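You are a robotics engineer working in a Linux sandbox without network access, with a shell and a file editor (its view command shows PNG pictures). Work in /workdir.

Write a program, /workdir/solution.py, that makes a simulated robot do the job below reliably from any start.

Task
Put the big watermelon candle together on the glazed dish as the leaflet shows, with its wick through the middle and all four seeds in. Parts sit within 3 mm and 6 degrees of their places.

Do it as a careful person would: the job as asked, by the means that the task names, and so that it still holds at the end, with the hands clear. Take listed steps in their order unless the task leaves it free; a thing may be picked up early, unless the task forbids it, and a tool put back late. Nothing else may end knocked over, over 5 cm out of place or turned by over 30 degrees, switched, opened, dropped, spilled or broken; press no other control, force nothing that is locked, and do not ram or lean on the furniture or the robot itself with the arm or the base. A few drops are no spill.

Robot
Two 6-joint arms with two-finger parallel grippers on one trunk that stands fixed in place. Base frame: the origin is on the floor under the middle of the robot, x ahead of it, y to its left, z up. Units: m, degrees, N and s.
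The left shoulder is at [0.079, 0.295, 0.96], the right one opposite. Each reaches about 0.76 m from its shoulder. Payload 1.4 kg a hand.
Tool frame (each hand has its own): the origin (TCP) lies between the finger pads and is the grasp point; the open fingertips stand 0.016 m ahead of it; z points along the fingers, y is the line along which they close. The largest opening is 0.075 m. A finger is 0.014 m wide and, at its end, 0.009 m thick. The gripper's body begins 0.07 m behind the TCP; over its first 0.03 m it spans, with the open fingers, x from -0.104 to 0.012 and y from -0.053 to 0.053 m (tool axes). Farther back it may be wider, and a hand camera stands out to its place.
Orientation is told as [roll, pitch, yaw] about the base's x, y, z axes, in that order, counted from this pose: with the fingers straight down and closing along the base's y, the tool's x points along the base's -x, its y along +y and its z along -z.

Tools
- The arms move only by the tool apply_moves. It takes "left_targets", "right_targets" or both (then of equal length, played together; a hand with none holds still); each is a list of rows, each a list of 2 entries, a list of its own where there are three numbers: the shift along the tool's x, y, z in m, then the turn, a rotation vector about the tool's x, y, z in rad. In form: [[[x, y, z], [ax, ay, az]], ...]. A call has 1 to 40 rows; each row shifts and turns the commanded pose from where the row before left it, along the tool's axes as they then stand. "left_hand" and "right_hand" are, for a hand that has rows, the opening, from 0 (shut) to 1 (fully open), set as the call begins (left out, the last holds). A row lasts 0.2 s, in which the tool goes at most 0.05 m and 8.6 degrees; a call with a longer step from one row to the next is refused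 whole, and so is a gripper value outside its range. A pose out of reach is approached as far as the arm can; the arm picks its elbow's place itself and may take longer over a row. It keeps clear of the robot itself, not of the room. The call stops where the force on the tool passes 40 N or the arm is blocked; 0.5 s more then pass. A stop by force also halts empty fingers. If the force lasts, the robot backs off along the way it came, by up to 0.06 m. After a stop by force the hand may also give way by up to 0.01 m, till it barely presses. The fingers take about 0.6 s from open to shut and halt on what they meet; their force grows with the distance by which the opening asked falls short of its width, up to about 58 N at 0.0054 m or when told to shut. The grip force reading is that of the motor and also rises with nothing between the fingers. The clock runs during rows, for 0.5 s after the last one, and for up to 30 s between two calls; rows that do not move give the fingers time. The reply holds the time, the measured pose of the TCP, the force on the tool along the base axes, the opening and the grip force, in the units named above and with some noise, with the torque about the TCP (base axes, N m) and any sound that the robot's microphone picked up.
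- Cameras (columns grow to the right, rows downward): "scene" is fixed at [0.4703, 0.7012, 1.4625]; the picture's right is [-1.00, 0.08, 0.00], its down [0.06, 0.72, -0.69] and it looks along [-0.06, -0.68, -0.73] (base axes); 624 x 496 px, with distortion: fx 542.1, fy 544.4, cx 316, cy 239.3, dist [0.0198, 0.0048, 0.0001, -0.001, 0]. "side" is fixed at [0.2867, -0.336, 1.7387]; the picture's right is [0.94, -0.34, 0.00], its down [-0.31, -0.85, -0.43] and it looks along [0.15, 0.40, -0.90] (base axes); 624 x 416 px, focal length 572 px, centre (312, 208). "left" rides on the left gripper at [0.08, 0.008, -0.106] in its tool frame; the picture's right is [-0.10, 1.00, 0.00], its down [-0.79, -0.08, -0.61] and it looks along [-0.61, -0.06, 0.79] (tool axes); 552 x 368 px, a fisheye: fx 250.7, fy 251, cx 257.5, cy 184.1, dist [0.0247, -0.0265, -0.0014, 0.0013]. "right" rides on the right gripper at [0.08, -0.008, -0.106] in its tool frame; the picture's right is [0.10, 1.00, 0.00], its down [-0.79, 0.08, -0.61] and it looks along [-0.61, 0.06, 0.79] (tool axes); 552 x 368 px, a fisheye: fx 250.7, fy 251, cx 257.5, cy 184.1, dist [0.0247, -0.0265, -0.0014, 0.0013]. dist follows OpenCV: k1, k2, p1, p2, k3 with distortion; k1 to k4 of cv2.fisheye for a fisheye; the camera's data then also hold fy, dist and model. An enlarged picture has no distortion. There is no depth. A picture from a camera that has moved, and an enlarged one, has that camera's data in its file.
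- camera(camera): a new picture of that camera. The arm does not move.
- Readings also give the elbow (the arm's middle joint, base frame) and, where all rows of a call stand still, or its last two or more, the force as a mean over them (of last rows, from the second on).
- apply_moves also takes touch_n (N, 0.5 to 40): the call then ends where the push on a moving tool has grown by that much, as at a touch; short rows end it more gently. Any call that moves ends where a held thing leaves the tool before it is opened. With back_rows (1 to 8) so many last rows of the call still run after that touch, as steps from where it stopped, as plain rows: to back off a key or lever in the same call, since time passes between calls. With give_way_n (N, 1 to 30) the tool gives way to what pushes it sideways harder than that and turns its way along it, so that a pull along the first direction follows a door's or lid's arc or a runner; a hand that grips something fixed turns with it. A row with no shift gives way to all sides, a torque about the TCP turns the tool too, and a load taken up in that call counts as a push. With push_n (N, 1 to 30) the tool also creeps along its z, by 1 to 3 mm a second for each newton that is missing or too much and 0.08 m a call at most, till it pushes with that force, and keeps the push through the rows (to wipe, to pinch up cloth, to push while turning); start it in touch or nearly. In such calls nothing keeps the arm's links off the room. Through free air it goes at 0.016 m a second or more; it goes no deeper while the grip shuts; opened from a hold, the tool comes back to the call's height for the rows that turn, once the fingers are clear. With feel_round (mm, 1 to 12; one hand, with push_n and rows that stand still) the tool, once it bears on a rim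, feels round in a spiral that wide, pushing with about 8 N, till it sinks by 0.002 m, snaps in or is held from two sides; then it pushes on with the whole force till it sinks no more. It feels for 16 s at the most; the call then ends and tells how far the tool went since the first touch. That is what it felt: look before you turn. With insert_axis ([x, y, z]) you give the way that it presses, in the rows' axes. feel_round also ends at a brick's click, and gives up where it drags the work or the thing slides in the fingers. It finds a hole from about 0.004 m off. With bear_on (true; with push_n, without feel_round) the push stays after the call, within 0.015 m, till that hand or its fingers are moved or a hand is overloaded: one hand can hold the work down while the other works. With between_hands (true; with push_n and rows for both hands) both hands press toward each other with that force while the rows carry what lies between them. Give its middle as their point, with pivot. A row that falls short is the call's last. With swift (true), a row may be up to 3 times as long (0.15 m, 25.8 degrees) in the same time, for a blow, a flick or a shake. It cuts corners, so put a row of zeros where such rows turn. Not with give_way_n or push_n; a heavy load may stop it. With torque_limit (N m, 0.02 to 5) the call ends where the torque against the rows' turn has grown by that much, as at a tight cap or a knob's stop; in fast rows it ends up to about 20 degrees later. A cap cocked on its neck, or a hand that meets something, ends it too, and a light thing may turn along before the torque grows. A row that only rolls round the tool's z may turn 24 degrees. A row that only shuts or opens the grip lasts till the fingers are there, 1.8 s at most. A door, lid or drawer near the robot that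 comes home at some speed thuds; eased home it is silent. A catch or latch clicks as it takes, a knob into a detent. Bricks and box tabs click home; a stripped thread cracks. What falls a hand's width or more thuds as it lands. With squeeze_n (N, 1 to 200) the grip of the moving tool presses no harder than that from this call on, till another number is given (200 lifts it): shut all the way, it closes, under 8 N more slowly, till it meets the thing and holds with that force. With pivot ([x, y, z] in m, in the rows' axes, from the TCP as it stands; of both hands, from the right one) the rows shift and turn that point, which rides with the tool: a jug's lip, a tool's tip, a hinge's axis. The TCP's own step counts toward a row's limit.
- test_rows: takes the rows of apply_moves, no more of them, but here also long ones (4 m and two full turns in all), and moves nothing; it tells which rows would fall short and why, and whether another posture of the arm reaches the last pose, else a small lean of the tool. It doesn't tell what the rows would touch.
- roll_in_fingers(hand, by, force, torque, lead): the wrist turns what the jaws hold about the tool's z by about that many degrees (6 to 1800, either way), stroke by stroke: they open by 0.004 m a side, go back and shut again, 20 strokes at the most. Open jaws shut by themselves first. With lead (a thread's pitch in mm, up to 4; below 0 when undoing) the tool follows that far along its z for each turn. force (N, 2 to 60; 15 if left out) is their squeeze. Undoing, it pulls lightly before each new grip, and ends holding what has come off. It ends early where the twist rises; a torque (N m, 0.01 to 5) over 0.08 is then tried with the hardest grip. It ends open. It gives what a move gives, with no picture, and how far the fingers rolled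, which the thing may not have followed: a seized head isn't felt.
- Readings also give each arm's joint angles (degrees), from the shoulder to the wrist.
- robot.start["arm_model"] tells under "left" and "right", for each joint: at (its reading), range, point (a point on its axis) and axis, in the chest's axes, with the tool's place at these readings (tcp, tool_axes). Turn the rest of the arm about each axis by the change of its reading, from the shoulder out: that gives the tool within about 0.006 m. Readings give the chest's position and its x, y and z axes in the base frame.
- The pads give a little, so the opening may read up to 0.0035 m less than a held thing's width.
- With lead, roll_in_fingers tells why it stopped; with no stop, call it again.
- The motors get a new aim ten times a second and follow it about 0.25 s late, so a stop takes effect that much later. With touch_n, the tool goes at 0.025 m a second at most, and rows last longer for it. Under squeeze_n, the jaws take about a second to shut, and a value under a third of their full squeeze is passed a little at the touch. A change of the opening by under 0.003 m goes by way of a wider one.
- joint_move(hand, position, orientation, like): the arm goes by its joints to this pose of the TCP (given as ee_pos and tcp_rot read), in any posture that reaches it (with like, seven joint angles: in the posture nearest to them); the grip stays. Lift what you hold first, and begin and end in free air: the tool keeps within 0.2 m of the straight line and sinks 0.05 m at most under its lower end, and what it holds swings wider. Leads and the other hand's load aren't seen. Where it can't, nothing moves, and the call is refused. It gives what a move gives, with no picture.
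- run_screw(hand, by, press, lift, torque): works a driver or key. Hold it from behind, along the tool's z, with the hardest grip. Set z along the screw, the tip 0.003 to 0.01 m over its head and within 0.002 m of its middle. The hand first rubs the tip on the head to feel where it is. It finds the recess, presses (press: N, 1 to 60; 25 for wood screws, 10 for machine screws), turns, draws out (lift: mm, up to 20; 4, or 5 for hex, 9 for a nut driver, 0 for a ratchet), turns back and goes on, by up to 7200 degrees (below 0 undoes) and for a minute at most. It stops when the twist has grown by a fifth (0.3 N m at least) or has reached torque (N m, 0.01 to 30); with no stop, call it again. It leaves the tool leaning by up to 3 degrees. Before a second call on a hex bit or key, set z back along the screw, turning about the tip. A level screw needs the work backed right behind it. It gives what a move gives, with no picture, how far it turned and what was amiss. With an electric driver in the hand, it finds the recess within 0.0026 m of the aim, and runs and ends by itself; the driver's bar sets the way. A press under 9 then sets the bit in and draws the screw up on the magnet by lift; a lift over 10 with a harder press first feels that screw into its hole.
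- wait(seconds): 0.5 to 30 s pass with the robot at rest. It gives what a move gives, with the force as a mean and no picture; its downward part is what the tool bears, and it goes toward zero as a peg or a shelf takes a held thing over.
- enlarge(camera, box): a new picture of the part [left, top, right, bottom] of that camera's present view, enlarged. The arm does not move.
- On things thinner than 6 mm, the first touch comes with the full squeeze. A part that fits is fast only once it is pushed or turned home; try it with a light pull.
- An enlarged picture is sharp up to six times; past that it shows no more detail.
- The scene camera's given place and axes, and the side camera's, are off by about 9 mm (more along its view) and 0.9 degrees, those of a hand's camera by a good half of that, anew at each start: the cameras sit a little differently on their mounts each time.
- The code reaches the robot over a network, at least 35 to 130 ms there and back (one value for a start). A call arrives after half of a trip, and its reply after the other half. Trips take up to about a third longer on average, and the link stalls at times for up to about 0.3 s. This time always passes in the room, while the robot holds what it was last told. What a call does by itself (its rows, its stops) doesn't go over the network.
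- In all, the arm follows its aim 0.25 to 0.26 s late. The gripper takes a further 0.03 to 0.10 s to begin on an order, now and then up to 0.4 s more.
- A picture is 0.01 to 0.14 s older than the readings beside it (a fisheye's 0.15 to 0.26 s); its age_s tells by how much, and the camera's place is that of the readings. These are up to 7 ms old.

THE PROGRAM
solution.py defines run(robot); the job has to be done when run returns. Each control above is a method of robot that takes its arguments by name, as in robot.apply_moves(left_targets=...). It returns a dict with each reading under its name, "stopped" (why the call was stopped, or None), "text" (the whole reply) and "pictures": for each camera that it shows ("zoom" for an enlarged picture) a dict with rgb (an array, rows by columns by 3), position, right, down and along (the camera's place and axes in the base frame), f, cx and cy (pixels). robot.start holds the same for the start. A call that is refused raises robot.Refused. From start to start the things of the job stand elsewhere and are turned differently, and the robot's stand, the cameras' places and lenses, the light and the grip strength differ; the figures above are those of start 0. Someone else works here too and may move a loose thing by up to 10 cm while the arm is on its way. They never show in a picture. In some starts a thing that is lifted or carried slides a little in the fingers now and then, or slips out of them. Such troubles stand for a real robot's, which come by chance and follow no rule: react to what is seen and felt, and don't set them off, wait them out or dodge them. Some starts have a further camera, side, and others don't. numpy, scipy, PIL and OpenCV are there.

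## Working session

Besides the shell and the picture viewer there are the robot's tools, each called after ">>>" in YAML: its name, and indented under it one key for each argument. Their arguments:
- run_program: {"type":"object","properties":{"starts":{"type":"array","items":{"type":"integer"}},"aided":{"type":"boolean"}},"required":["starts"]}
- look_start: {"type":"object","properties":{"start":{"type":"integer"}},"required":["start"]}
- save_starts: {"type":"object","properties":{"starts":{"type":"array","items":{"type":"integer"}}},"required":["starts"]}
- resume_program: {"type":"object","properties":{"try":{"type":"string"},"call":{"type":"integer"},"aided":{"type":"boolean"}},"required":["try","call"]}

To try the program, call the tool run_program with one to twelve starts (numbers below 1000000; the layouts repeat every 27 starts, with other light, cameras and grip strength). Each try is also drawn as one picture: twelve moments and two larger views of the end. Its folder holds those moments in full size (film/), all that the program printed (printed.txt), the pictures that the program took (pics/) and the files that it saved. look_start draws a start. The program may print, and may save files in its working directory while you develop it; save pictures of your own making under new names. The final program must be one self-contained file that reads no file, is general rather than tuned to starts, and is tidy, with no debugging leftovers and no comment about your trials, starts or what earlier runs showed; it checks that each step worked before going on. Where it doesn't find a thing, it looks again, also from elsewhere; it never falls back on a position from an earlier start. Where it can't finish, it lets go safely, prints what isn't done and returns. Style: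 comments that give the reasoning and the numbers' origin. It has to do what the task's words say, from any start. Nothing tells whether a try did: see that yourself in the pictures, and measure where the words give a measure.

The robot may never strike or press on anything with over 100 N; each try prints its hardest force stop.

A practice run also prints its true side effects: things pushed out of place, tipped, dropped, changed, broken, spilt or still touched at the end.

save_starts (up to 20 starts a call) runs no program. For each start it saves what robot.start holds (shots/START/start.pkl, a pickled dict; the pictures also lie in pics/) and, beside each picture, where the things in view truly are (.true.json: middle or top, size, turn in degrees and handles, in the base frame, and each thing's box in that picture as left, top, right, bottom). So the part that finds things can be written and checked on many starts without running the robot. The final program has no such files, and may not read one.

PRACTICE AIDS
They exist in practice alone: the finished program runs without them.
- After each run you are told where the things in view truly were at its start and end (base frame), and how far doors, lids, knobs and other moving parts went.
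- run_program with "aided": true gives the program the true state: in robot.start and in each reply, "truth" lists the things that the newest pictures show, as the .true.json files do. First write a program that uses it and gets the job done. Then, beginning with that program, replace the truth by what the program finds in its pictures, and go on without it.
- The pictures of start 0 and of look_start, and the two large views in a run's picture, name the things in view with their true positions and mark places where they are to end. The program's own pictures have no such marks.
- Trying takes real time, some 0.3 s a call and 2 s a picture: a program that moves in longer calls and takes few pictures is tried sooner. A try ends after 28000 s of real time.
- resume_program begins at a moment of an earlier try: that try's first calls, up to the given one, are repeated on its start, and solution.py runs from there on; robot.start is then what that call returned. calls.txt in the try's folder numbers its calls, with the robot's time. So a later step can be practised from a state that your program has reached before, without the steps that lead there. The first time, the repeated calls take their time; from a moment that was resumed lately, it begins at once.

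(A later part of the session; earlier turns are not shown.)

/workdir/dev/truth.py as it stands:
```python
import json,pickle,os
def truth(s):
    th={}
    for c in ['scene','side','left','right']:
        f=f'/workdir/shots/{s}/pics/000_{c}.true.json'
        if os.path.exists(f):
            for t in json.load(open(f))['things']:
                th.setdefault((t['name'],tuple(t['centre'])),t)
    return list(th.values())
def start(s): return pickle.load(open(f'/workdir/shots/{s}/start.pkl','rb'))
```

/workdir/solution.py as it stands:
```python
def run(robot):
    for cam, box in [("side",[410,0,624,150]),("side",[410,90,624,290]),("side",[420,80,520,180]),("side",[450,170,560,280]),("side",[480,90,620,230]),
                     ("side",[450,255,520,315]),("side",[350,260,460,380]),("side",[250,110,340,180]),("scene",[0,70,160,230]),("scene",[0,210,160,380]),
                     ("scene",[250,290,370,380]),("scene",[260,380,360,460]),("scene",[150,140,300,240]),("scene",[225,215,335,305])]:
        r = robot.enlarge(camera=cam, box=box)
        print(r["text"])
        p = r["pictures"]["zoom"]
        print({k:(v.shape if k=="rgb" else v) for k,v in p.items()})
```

View /tmp/lay.png

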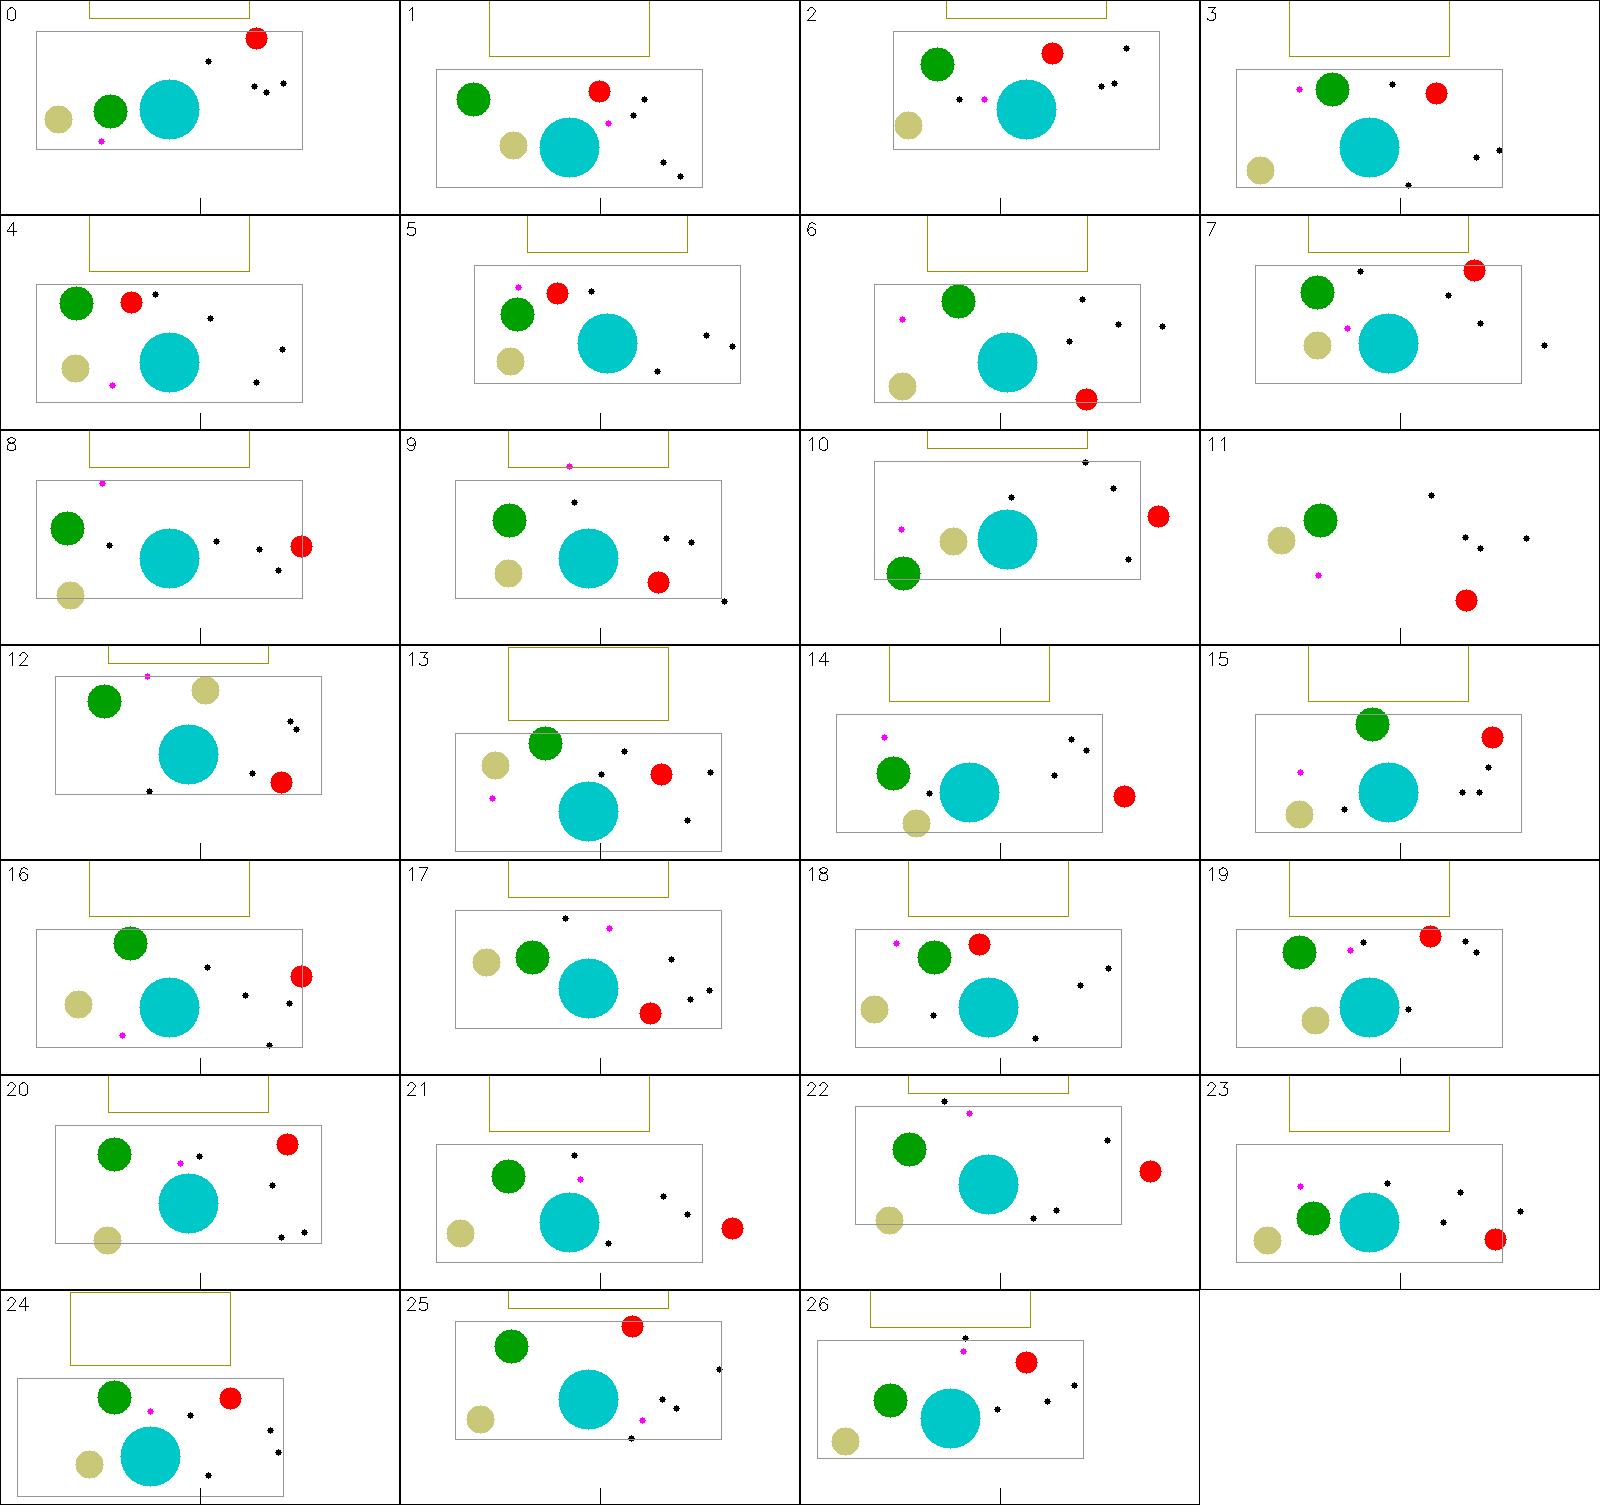

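View /tmp/sc0.png

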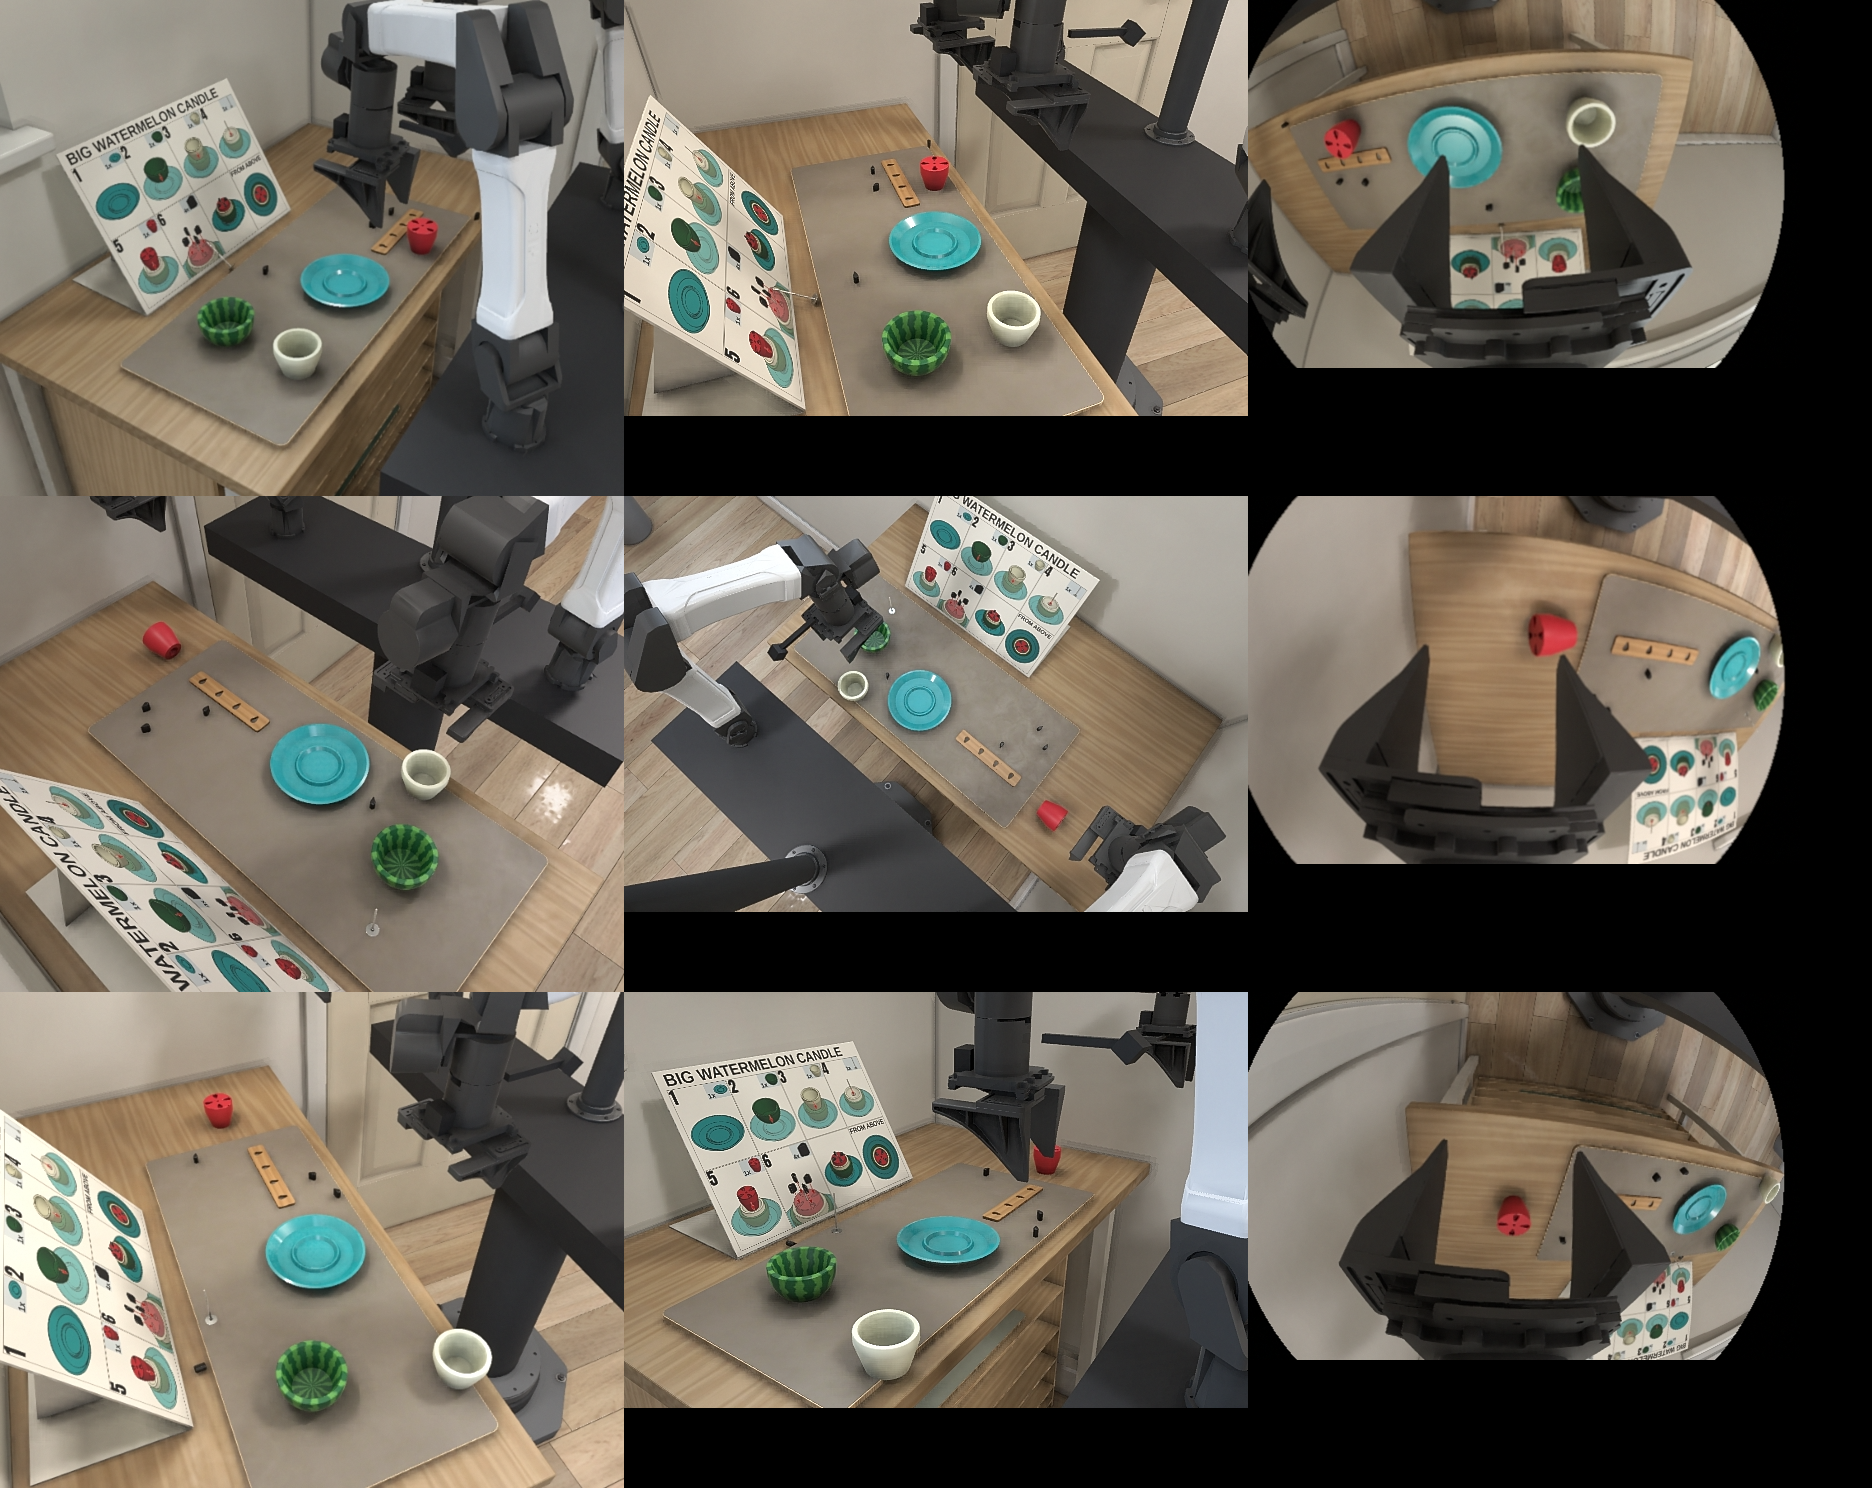

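```bash
cd /workdir/dev && python3 -c "
from truth import *
import numpy as np
np.set_printoptions(precision=5,suppress=True)
for s in [0,1,2,5,9]:
  for h,sg in (('left',1),('right',-1)):
    m=start(s)['arm_model'][h]
    P=np.array(m['point']);A=np.array(m['axis']);T=np.array(m['tool_axes']);t=np.array(m['tcp'])
    n=A[1]/np.linalg.norm(A[1]); r=np.array([n[1],-n[0],0])
    d=np.cross(A[5],n)*sg   # link direction
    d=d*np.sign(-d[2])
    # W: closest point of axes 5,6
    a,b=A[5],A[6]; M=np.array([[a@a,-a@b],[a@b,-b@b]]); st=np.linalg.solve(M,[(P[6]-P[5])@a,(P[6]-P[5])@b]); W=P[5]+st[0]*a; W2=P[6]+st[1]*b
    f=P[4]-P[3]
    print(s,h,'r0',round((P[1]-P[0])@r,4),'L1',np.linalg.norm(P[3]-P[1]).round(4),'L2',np.linalg.norm(f).round(4),'off',round(np.degrees(np.arctan2(f@r,f[2]))-m['at'][1]-m['at'][3],2),'W-P4',((W-P[4])@d).round(4),((W-P[4])@A[5]).round(4),'lat',((W-P[0])@n).round(4),'gap',np.linalg.norm(W-W2).round(4),'tcp in tool',T@(t-W2),'A6 tool',T@A[6])
"

```

```text
0 left r0 0.02 L1 0.264 L2 0.2522 off -13.75 W-P4 0.074 0.0 lat -0.0 gap 0.0 tcp in tool [ 0.04397 -0.00001  0.16629] A6 tool [ 0.00006  0.00006 -0.99993]
0 right r0 0.0199 L1 0.264 L2 0.2523 off -13.77 W-P4 0.074 -0.0 lat 0.0 gap 0.0 tcp in tool [ 0.04408 -0.00005  0.16633] A6 tool [0.00006 0.00002 1.00006]
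1 left r0 0.02 L1 0.264 L2 0.2522 off -13.75 W-P4 0.0739 0.0 lat -0.0 gap 0.0 tcp in tool [0.04395 0.00001 0.16635] A6 tool [-0.00004  0.00002 -0.99994]
1 right r0 0.02 L1 0.264 L2 0.2522 off -13.75 W-P4 0.074 0.0 lat 0.0 gap 0.0 tcp in tool [ 0.04393 -0.       0.1663 ] A6 tool [-0.00006  0.00003  1.0001 ]
2 left r0 0.02 L1 0.264 L2 0.2523 off -13.76 W-P4 0.0741 0.0 lat 0.0 gap 0.0 tcp in tool [ 0.04398 -0.00001  0.16626] A6 tool [ 0.00002  0.00001 -1.00002]
2 right r0 0.02 L1 0.264 L2 0.2522 off -13.76 W-P4 0.0741 -0.0 lat -0.0 gap 0.0 tcp in tool [ 0.04391 -0.       0.16626] A6 tool [-0.00004  0.00004  0.99991]
5 left r0 0.02 L1 0.264 L2 0.2522 off -13.77 W-P4 0.074 0.0 lat 0.0 gap 0.0 tcp in tool [ 0.044   -0.00006  0.16633] A6 tool [-0.00004  0.00002 -0.99995]
5 right r0 0.02 L1 0.264 L2 0.2523 off -13.76 W-P4 0.0739 0.0 lat -0.0 gap 0.0 tcp in tool [0.04399 0.00004 0.16634] A6 tool [0.00005 0.00001 0.99994]
9 left r0 0.02 L1 0.264 L2 0.2522 off -13.76 W-P4 0.0739 -0.0 lat -0.0 gap 0.0 tcp in tool [ 0.04398 -0.00001  0.16635] A6 tool [-0.      -0.00008 -0.99999]
9 right r0 0.02 L1 0.264 L2 0.2522 off -13.76 W-P4 0.074 -0.0 lat 0.0 gap 0.0 tcp in tool [0.04397 0.00001 0.16625] A6 tool [-0.      -0.00003  1.00007]
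```

```bash
cd /workdir/dev && cat > kin.py <<'EOF'
import math
import numpy as np
from scipy.spatial.transform import Rotation

RAD = math.pi / 180
DOWN = np.diag([-1.0, 1.0, -1.0])
SIDE = {"left": 1.0, "right": -1.0}
UPPER, FORE, FORE_BEND, WRIST = 0.264, 0.25224, 13.76 * RAD, 0.074
TCP_OFF = np.array([0.044, 0.0, 0.1663])

def rot_x(a):
    c, s = math.cos(a), math.sin(a)
    return np.array([[1, 0, 0], [0, c, -s], [0, s, c]])
def rot_y(a):
    c, s = math.cos(a), math.sin(a)
    return np.array([[c, 0, s], [0, 1, 0], [-s, 0, c]])
def rot_z(a):
    c, s = math.cos(a), math.sin(a)
    return np.array([[c, -s, 0], [s, c, 0], [0, 0, 1]])
def rot_of(v): return Rotation.from_rotvec(v).as_matrix()
def vec_of(R): return Rotation.from_matrix(R).as_rotvec()
def wrap(a): return (a + math.pi) % (2 * math.pi) - math.pi
def base_of(hand): return np.array([0.06, 0.3 * SIDE[hand], 0.96])

def forward(hand, q):
    a3, a4 = q[1] + q[2] - FORE_BEND, q[1] + q[2] + q[3]
    out = 0.02 + UPPER * math.sin(q[1]) + FORE * math.sin(a3) + WRIST * math.sin(a4)
    up = UPPER * math.cos(q[1]) + FORE * math.cos(a3) + WRIST * math.cos(a4)
    R = rot_z(q[0]) @ rot_y(a4 - math.pi) @ rot_x(q[4]) @ rot_z(q[5]) @ DOWN
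    return base_of(hand) + [out * math.cos(q[0]), out * math.sin(q[0]), up] + R @ TCP_OFF, R

def inverse(hand, p, R):
    w = p - R @ TCP_OFF - base_of(hand)
    az = math.atan2(w[1], w[0])
    M = rot_z(-az) @ R @ DOWN
    pitch = math.atan2(M[0, 2], M[2, 2])
    roll = -math.asin(max(-1, min(1, M[1, 2])))
    spin = math.atan2(M[1, 0], M[1, 1])
    a4 = pitch + math.pi
    out = math.hypot(w[0], w[1]) - 0.02 - WRIST * math.sin(a4)
    up = w[2] - WRIST * math.cos(a4)
    c = (out * out + up * up - UPPER ** 2 - FORE ** 2) / (2 * UPPER * FORE)
    if abs(c) > 1: return None
    bend = math.acos(c)
    q2 = math.atan2(out, up) - math.atan2(FORE * math.sin(bend), UPPER + FORE * c)
    q3 = bend + FORE_BEND
    return np.array([az, q2, q3, a4 - q2 - q3, roll, spin])

def read_pose(r, hand):
    return np.array(r[hand + "_ee_pos"]), Rotation.from_euler("xyz", r[hand + "_tcp_rot"], degrees=True).as_matrix() @ DOWN
def read_q(r, hand):
    j = np.array(r[hand + "_joint angles"]) * RAD; s = SIDE[hand]
    return np.array([-s * j[0], j[1], j[3], j[4], s * (j[5] - math.pi / 2), s * j[6]])
def tool(yaw, pitch):
    return rot_z(yaw) @ rot_y(-pitch) @ DOWN
EOF
cat > exp1.py <<'EOF'
import pickle, time
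LOG=[]
class A:
    def __init__(s, robot, hand):
        s.robot, s.hand = robot, hand
        s.p, s.R = read_pose(robot.start, hand)
    def go(s, p, R, still=0, n=None, **kw):
        p=np.array(p,float)
        v = vec_of(s.R.T @ R)
        n = n or max(1, int(np.ceil(max(np.linalg.norm(p-s.p)/0.03, np.linalg.norm(v)/0.12))))
        rows=[]; d=(p-s.p)/n; Rk=s.R
        for k in range(n):
            rows.append([list(map(float,Rk.T@d)), list(map(float,v/n))]); Rk=Rk@rot_of(v/n)
        rows += [[[0,0,0],[0,0,0]]]*still
        t=time.time()
        r = s.robot.apply_moves(**{s.hand+"_targets":rows}, **kw)
        s.p, s.R = p, R
        log("go", r, hand=s.hand, p=p, R=R, real=time.time()-t)
        return r
def log(kind, r, **kw):
    e={k:v for k,v in r.items() if k!="pictures"}
    e["pictures"]={c:{k:v for k,v in p.items() if k!="rgb"} for c,p in r.get("pictures",{}).items()}
    e.update(kw); e["kind"]=kind; LOG.append(e)
def run(robot):
    try:
        a=A(robot,"left")
        r=a.go([0.40,0.10,0.90],tool(-20*RAD,10*RAD)); print(r["text"]); print(list(r["pictures"]), LOG[-1]["real"])
        for k in range(3):
            r=robot.wait(seconds=1); log("wait",r); print(r["left_ee_pos"],r["left_tcp_rot"],r["left_force"])
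        t=time.time(); r=robot.camera(camera="left"); log("cam",r); print(r["text"], list(r.keys()), time.time()-t)
        for ax in range(3):
            for d in [1]*5+[-1]*10+[1]*5:
                p=a.p.copy(); p[ax]+=d*0.0015
                r=a.go(p,a.R)
                print(ax, np.round((np.array(r["left_ee_pos"])-p)*1000,1), r["left_ee_pos"], r["left_tcp_rot"], r["left_force"], r["time"], round(LOG[-1]["real"],2))
    finally:
        pickle.dump(LOG,open("log.pkl","wb"))
EOF
cat kin.py exp1.py > ../solution.py; python3 -c "
from kin import *; from truth import *
for s in range(4):
  for h in ('left','right'):
    r=start(s); p,R=read_pose(r,h); q=read_q(r,h); p2,R2=forward(h,q); print(np.round(p2-p,4), np.round(vec_of(R.T@R2)/RAD,2), np.round((inverse(h,p,R)-q)/RAD,2))
    c=r['pictures'][h]; print('   ',np.round(R.T@(c['position']-p),4), np.round(R.T@c['right'],3), np.round(R.T@c['along'],3),c['f'],c['cx'],c['cy'],c['dist'])
"
```

```text
[-0.0003 -0.0002 -0.0001] [ 0.05  0.05 -0.  ] [ 0.02  0.03 -0.07  0.01  0.06 -0.02]
    [ 0.0795  0.0083 -0.1069] [-0.095  0.996  0.001] [-0.61  -0.059  0.79 ] 250.7 257.5 184.1 [ 0.0247 -0.0265 -0.0014  0.0013]
[-0.0002 -0.     -0.0001] [-0.01  0.06 -0.01] [ 0.01 -0.02 -0.01 -0.03  0.02 -0.02]
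    [ 0.0801 -0.0071 -0.1067] [0.099 0.995 0.   ] [-0.61   0.061  0.79 ] 250.7 257.5 184.1 [ 0.0247 -0.0265 -0.0014  0.0013]
[ 0.0001 -0.0001  0.0001] [ 0.01 -0.04 -0.  ] [ 0.02  0.    0.02  0.02 -0.01 -0.02]
    [ 0.0798  0.0077 -0.1067] [-0.096  0.995 -0.   ] [-0.609 -0.059  0.791] 250.7 257.5 184.1 [ 0.0247 -0.0265 -0.0014  0.0013]
[0.0003 0.     0.    ] [0.01 0.01 0.  ] [ 0.02 -0.06  0.09 -0.03  0.01 -0.02]
    [ 0.0799 -0.0081 -0.1066] [0.099 0.995 0.   ] [-0.608  0.061  0.791] 250.7 257.5 184.1 [ 0.0247 -0.0265 -0.0014  0.0013]
[-0.0002  0.0002 -0.0001] [-0.02  0.05 -0.  ] [-0.02 -0.   -0.02 -0.03  0.02  0.01]
    [ 0.0797  0.0075 -0.1069] [-0.097  0.995  0.001] [-0.608 -0.06   0.792] 250.7 257.5 184.1 [ 0.0247 -0.0265 -0.0014  0.0013]
[-0.0002  0.0006 -0.0004] [-0.06  0.06 -0.01] [-0.07  0.02 -0.12  0.02 -0.02  0.05]
    [ 0.08   -0.0083 -0.1065] [0.097 0.995 0.   ] [-0.609  0.059  0.791] 250.7 257.5 184.1 [ 0.0247 -0.0265 -0.0014  0.0013]
[-0.0003  0.0004 -0.0001] [ 0.06  0.05 -0.  ] [-0.08  0.05 -0.09  0.01  0.08  0.08]
    [ 0.08    0.0081 -0.1068] [-0.099  0.995 -0.   ] [-0.608 -0.06   0.792] 250.7 257.5 184.1 [ 0.0247 -0.0265 -0.0014  0.0013]
[ 0.0001 -0.0003  0.    ] [ 0.01  0.   -0.  ] [ 0.04  0.01 -0.02 -0.01  0.   -0.04]
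    [ 0.08   -0.0082 -0.1067] [ 0.096  0.995 -0.002] [-0.608  0.06   0.792] 250.7 257.5 184.1 [ 0.0247 -0.0265 -0.0014  0.0013]
```

>>> run_program:
  starts: [0]

```text
start 0: the program ran to its end; ended at 53 s after 65 calls; force stops 0; side effects: none; picture: runs/004_start0/film.png
truly, at the start (base frame, m): wax rind shell middle [0.479, 0.235, 0.761], turned 13.0 degrees; wax pith shell middle [0.459, 0.373, 0.763], turned 87.0 degrees; short wick middle [0.399, 0.259, 0.773], turned -52.0 degrees; wax melon heart middle [0.67, -0.149, 0.766], turned 8.0 degrees; wax seed middle [0.611, -0.022, 0.747], turned 136.0 degrees; wax seed middle [0.544, -0.143, 0.747], turned 47.0 degrees; wax seed middle [0.529, -0.176, 0.747], turned -54.0 degrees; wax seed middle [0.553, -0.221, 0.747], turned -162.0 degrees; glazed candle dish middle [0.485, 0.08, 0.749], turned -90.0 degrees; melon board middle [0.535, 0.08, 0.737], turned -90.0 degrees
truly, at the end (base frame, m): wax rind shell middle [0.479, 0.235, 0.761], turned 13.0 degrees; wax pith shell middle [0.459, 0.373, 0.763], turned 87.0 degrees; short wick middle [0.399, 0.259, 0.773], turned -52.0 degrees; wax melon heart middle [0.67, -0.149, 0.766], turned 8.0 degrees; wax seed middle [0.611, -0.022, 0.747], turned 136.0 degrees; wax seed middle [0.544, -0.143, 0.747], turned 47.0 degrees; wax seed middle [0.529, -0.176, 0.747], turned -54.0 degrees; wax seed middle [0.553, -0.221, 0.747], turned -162.0 degrees; glazed candle dish middle [0.485, 0.08, 0.749], turned -90.0 degrees; melon board middle [0.535, 0.08, 0.737], turned -90.0 degrees; melon leaflet middle [0.825, 0.043, 0.863], turned -91.0 degrees
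-4.0, 3.3, -2.8] 31.8 0.65
1 [-6.2  4.2 -0.5] [0.3938, 0.0982, 0.8995] [-0.6, -9.1, -20.2] [-4.2, 3.7, -1.5] 32.5 0.57
1 [-5.8  3.9  0.3] [0.3942, 0.0964, 0.9003] [-0.6, -9.3, -20.3] [-3.9, 2.4, -1.8] 33.3 0.59
1 [-5.4  2.3  0.7] [0.3946, 0.0963, 0.9007] [-0.6, -9.4, -20.3] [-3.8, 2.8, -0.4] 34.1 1.21
1 [-5.   1.3  0.8] [0.395, 0.0968, 0.9008] [-0.6, -9.4, -20.2] [-2.6, 2.6, 0.1] 35.0 0.76
1 [-4.6  0.5  0.9] [0.3954, 0.0975, 0.9009] [-0.6, -9.4, -20.1] [-2.5, 1.1, -1.9] 35.7 0.57
1 [-4.2 -0.4  0.8] [0.3958, 0.0981, 0.9008] [-0.6, -9.4, -20.0] [-1.6, 1.2, 0.0] 36.5 0.61
1 [-4.1 -1.8  0.9] [0.3959, 0.0982, 0.9009] [-0.6, -9.4, -20.0] [-1.2, 0.3, -0.3] 37.2 0.63
2 [-4.  -1.7 -0.6] [0.396, 0.0983, 0.9009] [-0.6, -9.4, -20.0] [-1.2, -0.3, -0.5] 38.0 0.57
2 [-4.  -1.7 -2. ] [0.396, 0.0983, 0.901] [-0.6, -9.4, -20.0] [-1.8, 1.6, -0.9] 38.8 0.59
2 [-3.9 -1.7 -3.4] [0.3961, 0.0983, 0.9011] [-0.6, -9.4, -20.0] [-2.6, 1.5, -1.1] 39.5 1.52
2 [-3.9 -1.6 -4.8] [0.3961, 0.0984, 0.9012] [-0.6, -9.5, -20.0] [-3.4, 0.6, -1.4] 40.3 0.75
2 [-1.9 -2.6 -3.8] [0.3981, 0.0974, 0.9037] [-0.7, -9.9, -20.0] [-4.3, 1.7, -1.3] 41.0 0.61
2 [-1.8 -2.5 -2.2] [0.3982, 0.0975, 0.9038] [-0.7, -9.9, -20.0] [-3.3, 2.0, -1.9] 41.8 0.63
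2 [-1.7 -2.6 -0.7] [0.3983, 0.0974, 0.9038] [-0.7, -9.9, -20.0] [-0.1, 0.3, -1.2] 42.6 0.61
2 [-1.6 -2.6  0.8] [0.3984, 0.0974, 0.9038] [-0.7, -9.9, -20.0] [-1.2, 0.3, -0.5] 43.3 0.81
2 [-1.5 -2.5  2.2] [0.3985, 0.0975, 0.9037] [-0.7, -9.9, -20.0] [0.5, -0.3, -0.1] 44.1 0.59
2 [-1.6 -2.6  3.7] [0.3984, 0.0974, 0.9037] [-0.7, -9.9, -20.0] [2.0, -1.9, 0.6] 45.1 1.72
2 [-1.6 -2.6  5.1] [0.3984, 0.0974, 0.9036] [-0.7, -9.9, -20.0] [2.4, -1.3, 0.8] 45.9 0.65
2 [-1.  -2.9  6.4] [0.399, 0.0971, 0.9034] [-0.7, -10.1, -20.0] [1.3, -0.5, 1.3] 46.6 0.72
2 [-0.7 -3.1  7.7] [0.3993, 0.0969, 0.9032] [-0.7, -10.1, -20.0] [1.0, -0.6, 1.9] 47.4 0.65
2 [-1.4 -2.8  6.9] [0.3986, 0.0972, 0.9009] [-0.7, -10.0, -20.0] [0.2, -1.0, 2.1] 48.2 0.9
2 [-0.6 -3.4  8.1] [0.3994, 0.0966, 0.9006] [-0.7, -10.3, -20.0] [1.1, -1.2, 1.5] 48.9 0.86
2 [-0.9 -3.1  6.3] [0.3991, 0.0969, 0.9003] [-0.7, -10.2, -19.9] [0.5, -2.1, 1.0] 49.7 0.63
2 [-0.9 -3.1  4.7] [0.3991, 0.0969, 0.9002] [-0.7, -10.2, -20.0] [0.0, -0.8, 1.8] 50.4 1.31
2 [-0.9 -3.   3.2] [0.3991, 0.097, 0.9002] [-0.7, -10.2, -19.9] [-0.1, -0.8, 1.2] 51.2 0.59
2 [-1.  -3.1  1.8] [0.399, 0.0969, 0.9003] [-0.7, -10.2, -20.0] [1.1, 0.1, 0.5] 52.0 0.83
2 [-1.1 -3.2  0.3] [0.3989, 0.0968, 0.9003] [-0.7, -10.2, -20.0] [-0.3, 0.7, 0.2] 52.7 0.66
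```

```bash
cd /workdir; ls runs; cat $(ls -d runs/* | tail -1)/printed.txt
```

```text
003_start0
004_start0
time: 1.6
left_ee_pos: [0.3887, 0.1017, 0.9048]
left_tcp_rot: [-0.9, -8.6, -18.6]
left_force: [-4.8, 3.3, -0.8]
left_torque: [-0.03, 0.1, 0.08]
left_gripper_width: 0.075
left_grip_force: 0.1
left_joint angles: [30.1, 27.6, 0.0, 86.5, 57.3, 90.8, 11.4]
left_elbow: [0.1852, 0.2287, 1.1938]
right_ee_pos: [0.2803, -0.4298, 0.9985]
right_tcp_rot: [-0.2, 1.9, -0.7]
right_force: [-0.3, 0.6, 0.4]
right_torque: [0.0, -0.01, 0.0]
right_gripper_width: 0.0753
right_grip_force: 0.0
right_joint angles: [-25.7, 6.5, 0.0, 93.9, 81.3, 91.0, -25.0]
right_elbow: [0.105, -0.3229, 1.2207]
left joints allow a turn about the tool's z of: [130.0, -110.0]
chest position: [-0.0001, -0.0001, 0.9599]
chest axes: [[1.0, 0.0, 0.0], [0.0, 1.0, 0.0], [0.0, 0.0, 1.0]]
[] 1.2468538284301758
[0.3899, 0.1019, 0.905] [-0.7, -8.8, -18.9] [-4.9, 3.3, -0.8]
[0.3901, 0.1017, 0.9051] [-0.7, -8.8, -18.9] [-4.5, 3.8, 0.0]
[0.3903, 0.1016, 0.9052] [-0.7, -8.9, -19.0] [-4.8, 3.6, -1.9]
taken ['stopped', 'text', 'taken', 'pictures'] 2.220308780670166
0 [-10.    1.    5.3] [0.3915, 0.101, 0.9053] [-0.8, -9.0, -19.0] [-4.6, 2.7, -0.4] 7.1 0.53
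0 [-10.2   1.4   4.2] [0.3928, 0.1014, 0.9042] [-0.7, -8.9, -19.1] [-6.3, 3.3, -1.1] 7.9 0.54
0 [-10.6   1.3   4.2] [0.3939, 0.1013, 0.9042] [-0.7, -9.0, -19.1] [-5.6, 2.9, -0.3] 8.6 0.52
0 [-10.5   0.9   3.9] [0.3955, 0.1009, 0.9039] [-0.7, -9.1, -19.2] [-4.6, 3.1, 0.1] 9.4 0.54
0 [-10.5   0.4   3.7] [0.397, 0.1004, 0.9037] [-0.7, -9.2, -19.3] [-5.6, 2.6, -0.4] 10.2 0.54
0 [-8.9  0.3  3.8] [0.3971, 0.1003, 0.9038] [-0.7, -9.2, -19.4] [-5.6, 3.1, -1.4] 10.9 0.54
0 [-7.5 -0.1  3.9] [0.397, 0.0999, 0.9039] [-0.7, -9.3, -19.4] [-2.6, 2.0, -0.3] 11.7 0.54
0 [-5.8  0.1  4. ] [0.3972, 0.1001, 0.904] [-0.7, -9.3, -19.4] [-2.5, 0.9, -0.2] 12.4 1.16
0 [-4.9 -0.7  4. ] [0.3966, 0.0993, 0.904] [-0.7, -9.3, -19.5] [-0.6, 0.9, 0.7] 13.2 0.54
0 [-2.4 -1.4  4.2] [0.3976, 0.0986, 0.9042] [-0.7, -9.5, -19.5] [1.2, -1.5, 1.8] 14.0 0.54
0 [-0.7 -1.6  4. ] [0.3978, 0.0984, 0.904] [-0.8, -9.6, -19.5] [2.7, -2.0, 2.2] 14.7 0.54
0 [-0.2 -1.4  2.7] [0.3968, 0.0986, 0.9027] [-0.7, -9.5, -19.6] [2.9, -1.6, 1.8] 15.5 0.59
0 [-0.3 -0.7  1. ] [0.3952, 0.0993, 0.901] [-0.7, -9.2, -19.6] [3.4, -0.8, 1.8] 16.2 0.55
0 [ 0.5 -0.5  0.5] [0.3945, 0.0995, 0.9005] [-0.6, -9.0, -19.6] [4.4, -1.4, 1.4] 17.0 0.54
0 [ 0.9  0.1 -1.1] [0.3934, 0.1001, 0.8989] [-0.6, -8.8, -19.6] [4.9, -1.8, 1.0] 17.8 1.19
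0 [-0.7  0.1 -1.3] [0.3933, 0.1001, 0.8987] [-0.6, -8.8, -19.6] [2.8, -1.9, 0.2] 18.7 0.62
0 [-2.2  0.3 -1.3] [0.3933, 0.1003, 0.8987] [-0.6, -8.8, -19.6] [3.8, -1.6, 0.6] 19.5 0.53
0 [-3.6  0.4 -1.4] [0.3934, 0.1004, 0.8986] [-0.6, -8.8, -19.6] [0.8, -0.4, 0.0] 20.2 0.54
0 [-5.   0.5 -1.5] [0.3935, 0.1005, 0.8985] [-0.6, -8.8, -19.6] [-0.3, 1.3, -1.0] 21.0 0.56
0 [-6.2  0.9 -1.6] [0.3938, 0.1009, 0.8984] [-0.6, -8.8, -19.6] [-2.6, 1.4, -1.3] 21.8 0.54
1 [-5.9  0.1 -1.5] [0.3941, 0.1016, 0.8985] [-0.6, -8.8, -19.5] [-2.4, 1.2, 0.3] 22.5 0.53
1 [-5.7 -1.2 -1.3] [0.3943, 0.1018, 0.8987] [-0.6, -8.8, -19.4] [-0.7, 0.5, -0.6] 23.3 1.2
1 [-5.5 -2.4 -1.3] [0.3945, 0.1021, 0.8987] [-0.6, -8.8, -19.4] [-1.8, 0.6, -0.2] 24.1 0.55
1 [-5.1 -3.6 -1.5] [0.3949, 0.1024, 0.8985] [-0.6, -8.9, -19.5] [0.1, -1.3, -0.8] 24.8 0.57
1 [-5.  -4.8 -1.5] [0.395, 0.1027, 0.8985] [-0.5, -8.9, -19.6] [0.1, -1.6, 0.5] 25.6 0.55
1 [-4.9 -3.3 -1.5] [0.3951, 0.1027, 0.8985] [-0.5, -8.9, -19.6] [0.5, -1.1, -0.1] 26.4 0.54
1 [-5.  -1.9 -1.5] [0.395, 0.1026, 0.8985] [-0.5, -8.9, -19.6] [1.0, -0.1, -0.1] 27.1 0.58
1 [-5.  -0.6 -1.5] [0.395, 0.1024, 0.8985] [-0.5, -8.9, -19.6] [0.0, 0.4, -0.2] 27.9 0.56
1 [-5.3  0.4 -1.5] [0.3947, 0.1019, 0.8985] [-0.5, -8.9, -19.7] [-0.1, -0.2, -0.6] 28.7 1.23
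1 [-5.8  1.5 -1.2] [0.3942, 0.1015, 0.8988] [-0.5, -8.9, -19.8] [-2.7, 2.2, -0.3] 29.5 0.55
1 [-6.   2.5 -1.2] [0.394, 0.101, 0.8988] [-0.5, -8.9, -19.8] [-2.6, 1.1, -1.4] 30.2 0.54
1 [-5.8  3.6 -1.1] [0.3942, 0.1006, 0.8989] [-0.5, -8.9, -19.8] [-2.4, 2.7, -2.1] 31.0 0.54
1 [-6.3  3.9 -1.2] [0.3937, 0.0994, 0.8988] [-0.5, -8.9, -20.0] [-4.0, 3.3, -2.8] 31.8 0.65
1 [-6.2  4.2 -0.5] [0.3938, 0.0982, 0.8995] [-0.6, -9.1, -20.2] [-4.2, 3.7, -1.5] 32.5 0.57
1 [-5.8  3.9  0.3] [0.3942, 0.0964, 0.9003] [-0.6, -9.3, -20.3] [-3.9, 2.4, -1.8] 33.3 0.59
1 [-5.4  2.3  0.7] [0.3946, 0.0963, 0.9007] [-0.6, -9.4, -20.3] [-3.8, 2.8, -0.4] 34.1 1.21
1 [-5.   1.3  0.8] [0.395, 0.0968, 0.9008] [-0.6, -9.4, -20.2] [-2.6, 2.6, 0.1] 35.0 0.76
1 [-4.6  0.5  0.9] [0.3954, 0.0975, 0.9009] [-0.6, -9.4, -20.1] [-2.5, 1.1, -1.9] 35.7 0.57
1 [-4.2 -0.4  0.8] [0.3958, 0.0981, 0.9008] [-0.6, -9.4, -20.0] [-1.6, 1.2, 0.0] 36.5 0.61
1 [-4.1 -1.8  0.9] [0.3959, 0.0982, 0.9009] [-0.6, -9.4, -20.0] [-1.2, 0.3, -0.3] 37.2 0.63
2 [-4.  -1.7 -0.6] [0.396, 0.0983, 0.9009] [-0.6, -9.4, -20.0] [-1.2, -0.3, -0.5] 38.0 0.57
2 [-4.  -1.7 -2. ] [0.396, 0.0983, 0.901] [-0.6, -9.4, -20.0] [-1.8, 1.6, -0.9] 38.8 0.59
2 [-3.9 -1.7 -3.4] [0.3961, 0.0983, 0.9011] [-0.6, -9.4, -20.0] [-2.6, 1.5, -1.1] 39.5 1.52
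2 [-3.9 -1.6 -4.8] [0.3961, 0.0984, 0.9012] [-0.6, -9.5, -20.0] [-3.4, 0.6, -1.4] 40.3 0.75
2 [-1.9 -2.6 -3.8] [0.3981, 0.0974, 0.9037] [-0.7, -9.9, -20.0] [-4.3, 1.7, -1.3] 41.0 0.61
2 [-1.8 -2.5 -2.2] [0.3982, 0.0975, 0.9038] [-0.7, -9.9, -20.0] [-3.3, 2.0, -1.9] 41.8 0.63
2 [-1.7 -2.6 -0.7] [0.3983, 0.0974, 0.9038] [-0.7, -9.9, -20.0] [-0.1, 0.3, -1.2] 42.6 0.61
2 [-1.6 -2.6  0.8] [0.3984, 0.0974, 0.9038] [-0.7, -9.9, -20.0] [-1.2, 0.3, -0.5] 43.3 0.81
2 [-1.5 -2.5  2.2] [0.3985, 0.0975, 0.9037] [-0.7, -9.9, -20.0] [0.5, -0.3, -0.1] 44.1 0.59
2 [-1.6 -2.6  3.7] [0.3984, 0.0974, 0.9037] [-0.7, -9.9, -20.0] [2.0, -1.9, 0.6] 45.1 1.72
2 [-1.6 -2.6  5.1] [0.3984, 0.0974, 0.9036] [-0.7, -9.9, -20.0] [2.4, -1.3, 0.8] 45.9 0.65
2 [-1.  -2.9  6.4] [0.399, 0.0971, 0.9034] [-0.7, -10.1, -20.0] [1.3, -0.5, 1.3] 46.6 0.72
2 [-0.7 -3.1  7.7] [0.3993, 0.0969, 0.9032] [-0.7, -10.1, -20.0] [1.0, -0.6, 1.9] 47.4 0.65
2 [-1.4 -2.8  6.9] [0.3986, 0.0972, 0.9009] [-0.7, -10.0, -20.0] [0.2, -1.0, 2.1] 48.2 0.9
2 [-0.6 -3.4  8.1] [0.3994, 0.0966, 0.9006] [-0.7, -10.3, -20.0] [1.1, -1.2, 1.5] 48.9 0.86
2 [-0.9 -3.1  6.3] [0.3991, 0.0969, 0.9003] [-0.7, -10.2, -19.9] [0.5, -2.1, 1.0] 49.7 0.63
2 [-0.9 -3.1  4.7] [0.3991, 0.0969, 0.9002] [-0.7, -10.2, -20.0] [0.0, -0.8, 1.8] 50.4 1.31
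2 [-0.9 -3.   3.2] [0.3991, 0.097, 0.9002] [-0.7, -10.2, -19.9] [-0.1, -0.8, 1.2] 51.2 0.59
2 [-1.  -3.1  1.8] [0.399, 0.0969, 0.9003] [-0.7, -10.2, -20.0] [1.1, 0.1, 0.5] 52.0 0.83
2 [-1.1 -3.2  0.3] [0.3989, 0.0968, 0.9003] [-0.7, -10.2, -20.0] [-0.3, 0.7, 0.2] 52.7 0.66
```

```bash
cd /workdir/dev && ls ../runs/004_start0; cat > plot.py <<'EOF'
import numpy as np, cv2
COL=[(200,0,0),(0,0,220),(0,150,0),(0,150,200),(200,0,200),(150,150,0),(0,0,0)]
def panel(series,title='',w=700,h=230,dots=True,lines=True):
    im=np.full((h,w,3),255,np.uint8)
    xs=np.concatenate([np.asarray(s[0],float) for s in series]); ys=np.concatenate([np.asarray(s[1],float) for s in series])
    x0,x1,y0,y1=np.nanmin(xs),np.nanmax(xs),np.nanmin(ys),np.nanmax(ys)
    if y1==y0:y1+=1
    if x1==x0:x1+=1
    P=lambda x,y:(int(55+(x-x0)/(x1-x0)*(w-65)),int(h-20-(y-y0)/(y1-y0)*(h-40)))
    for y in np.linspace(y0,y1,5):
        cv2.line(im,P(x0,y),P(x1,y),(225,225,225)); cv2.putText(im,f'{y:.3g}' if abs(y)<10 else f'{y:.2f}',(0,P(x0,y)[1]+4),0,0.38,(0,0,0))
    for x in np.linspace(x0,x1,6):
        cv2.line(im,P(x,y0),P(x,y1),(225,225,225)); cv2.putText(im,f'{x:.3g}',(P(x,y0)[0]-15,h-4),0,0.38,(0,0,0))
    if y0<0<y1: cv2.line(im,P(x0,0),P(x1,0),(120,120,120))
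    for i,(x,y) in enumerate(series):
        pts=[P(a,b) for a,b in zip(x,y) if np.isfinite(b)]
        if lines:
            for a,b in zip(pts,pts[1:]): cv2.line(im,a,b,COL[i%7],1,cv2.LINE_AA)
        if dots:
            for a in pts: cv2.circle(im,a,2,COL[i%7],-1)
    cv2.putText(im,title,(60,14),0,0.5,(0,0,0))
    return im
def grid(ims,cols,name):
    h=max(i.shape[0] for i in ims); w=max(i.shape[1] for i in ims)
    M=np.full((h*((len(ims)+cols-1)//cols),w*cols,3),255,np.uint8)
    for k,i in enumerate(ims): M[(k//cols)*h:(k//cols)*h+i.shape[0],(k%cols)*w:(k%cols)*w+i.shape[1]]=i
    cv2.imwrite(name,M)
EOF
python3 -c "
from kin import *; from plot import *; import pickle,glob
L=[e for e in pickle.load(open(glob.glob('../runs/004_start0/**/log.pkl',recursive=True)[0],'rb')) if e['kind']=='go']
qc=np.array([inverse('left',e['p'],e['R']) for e in L])/RAD
qr=np.array([inverse('left',*read_pose(e,'left')) for e in L])/RAD
n=np.arange(len(L))
grid([panel([(n,qc[:,j]),(n,qr[:,j])],f'joint {j} cmd blue, read red') for j in range(6)],2,'/tmp/p.png')
"
```

```text
calls.txt
film
film.png
log.pkl
pics
printed.txt
solution.py
```

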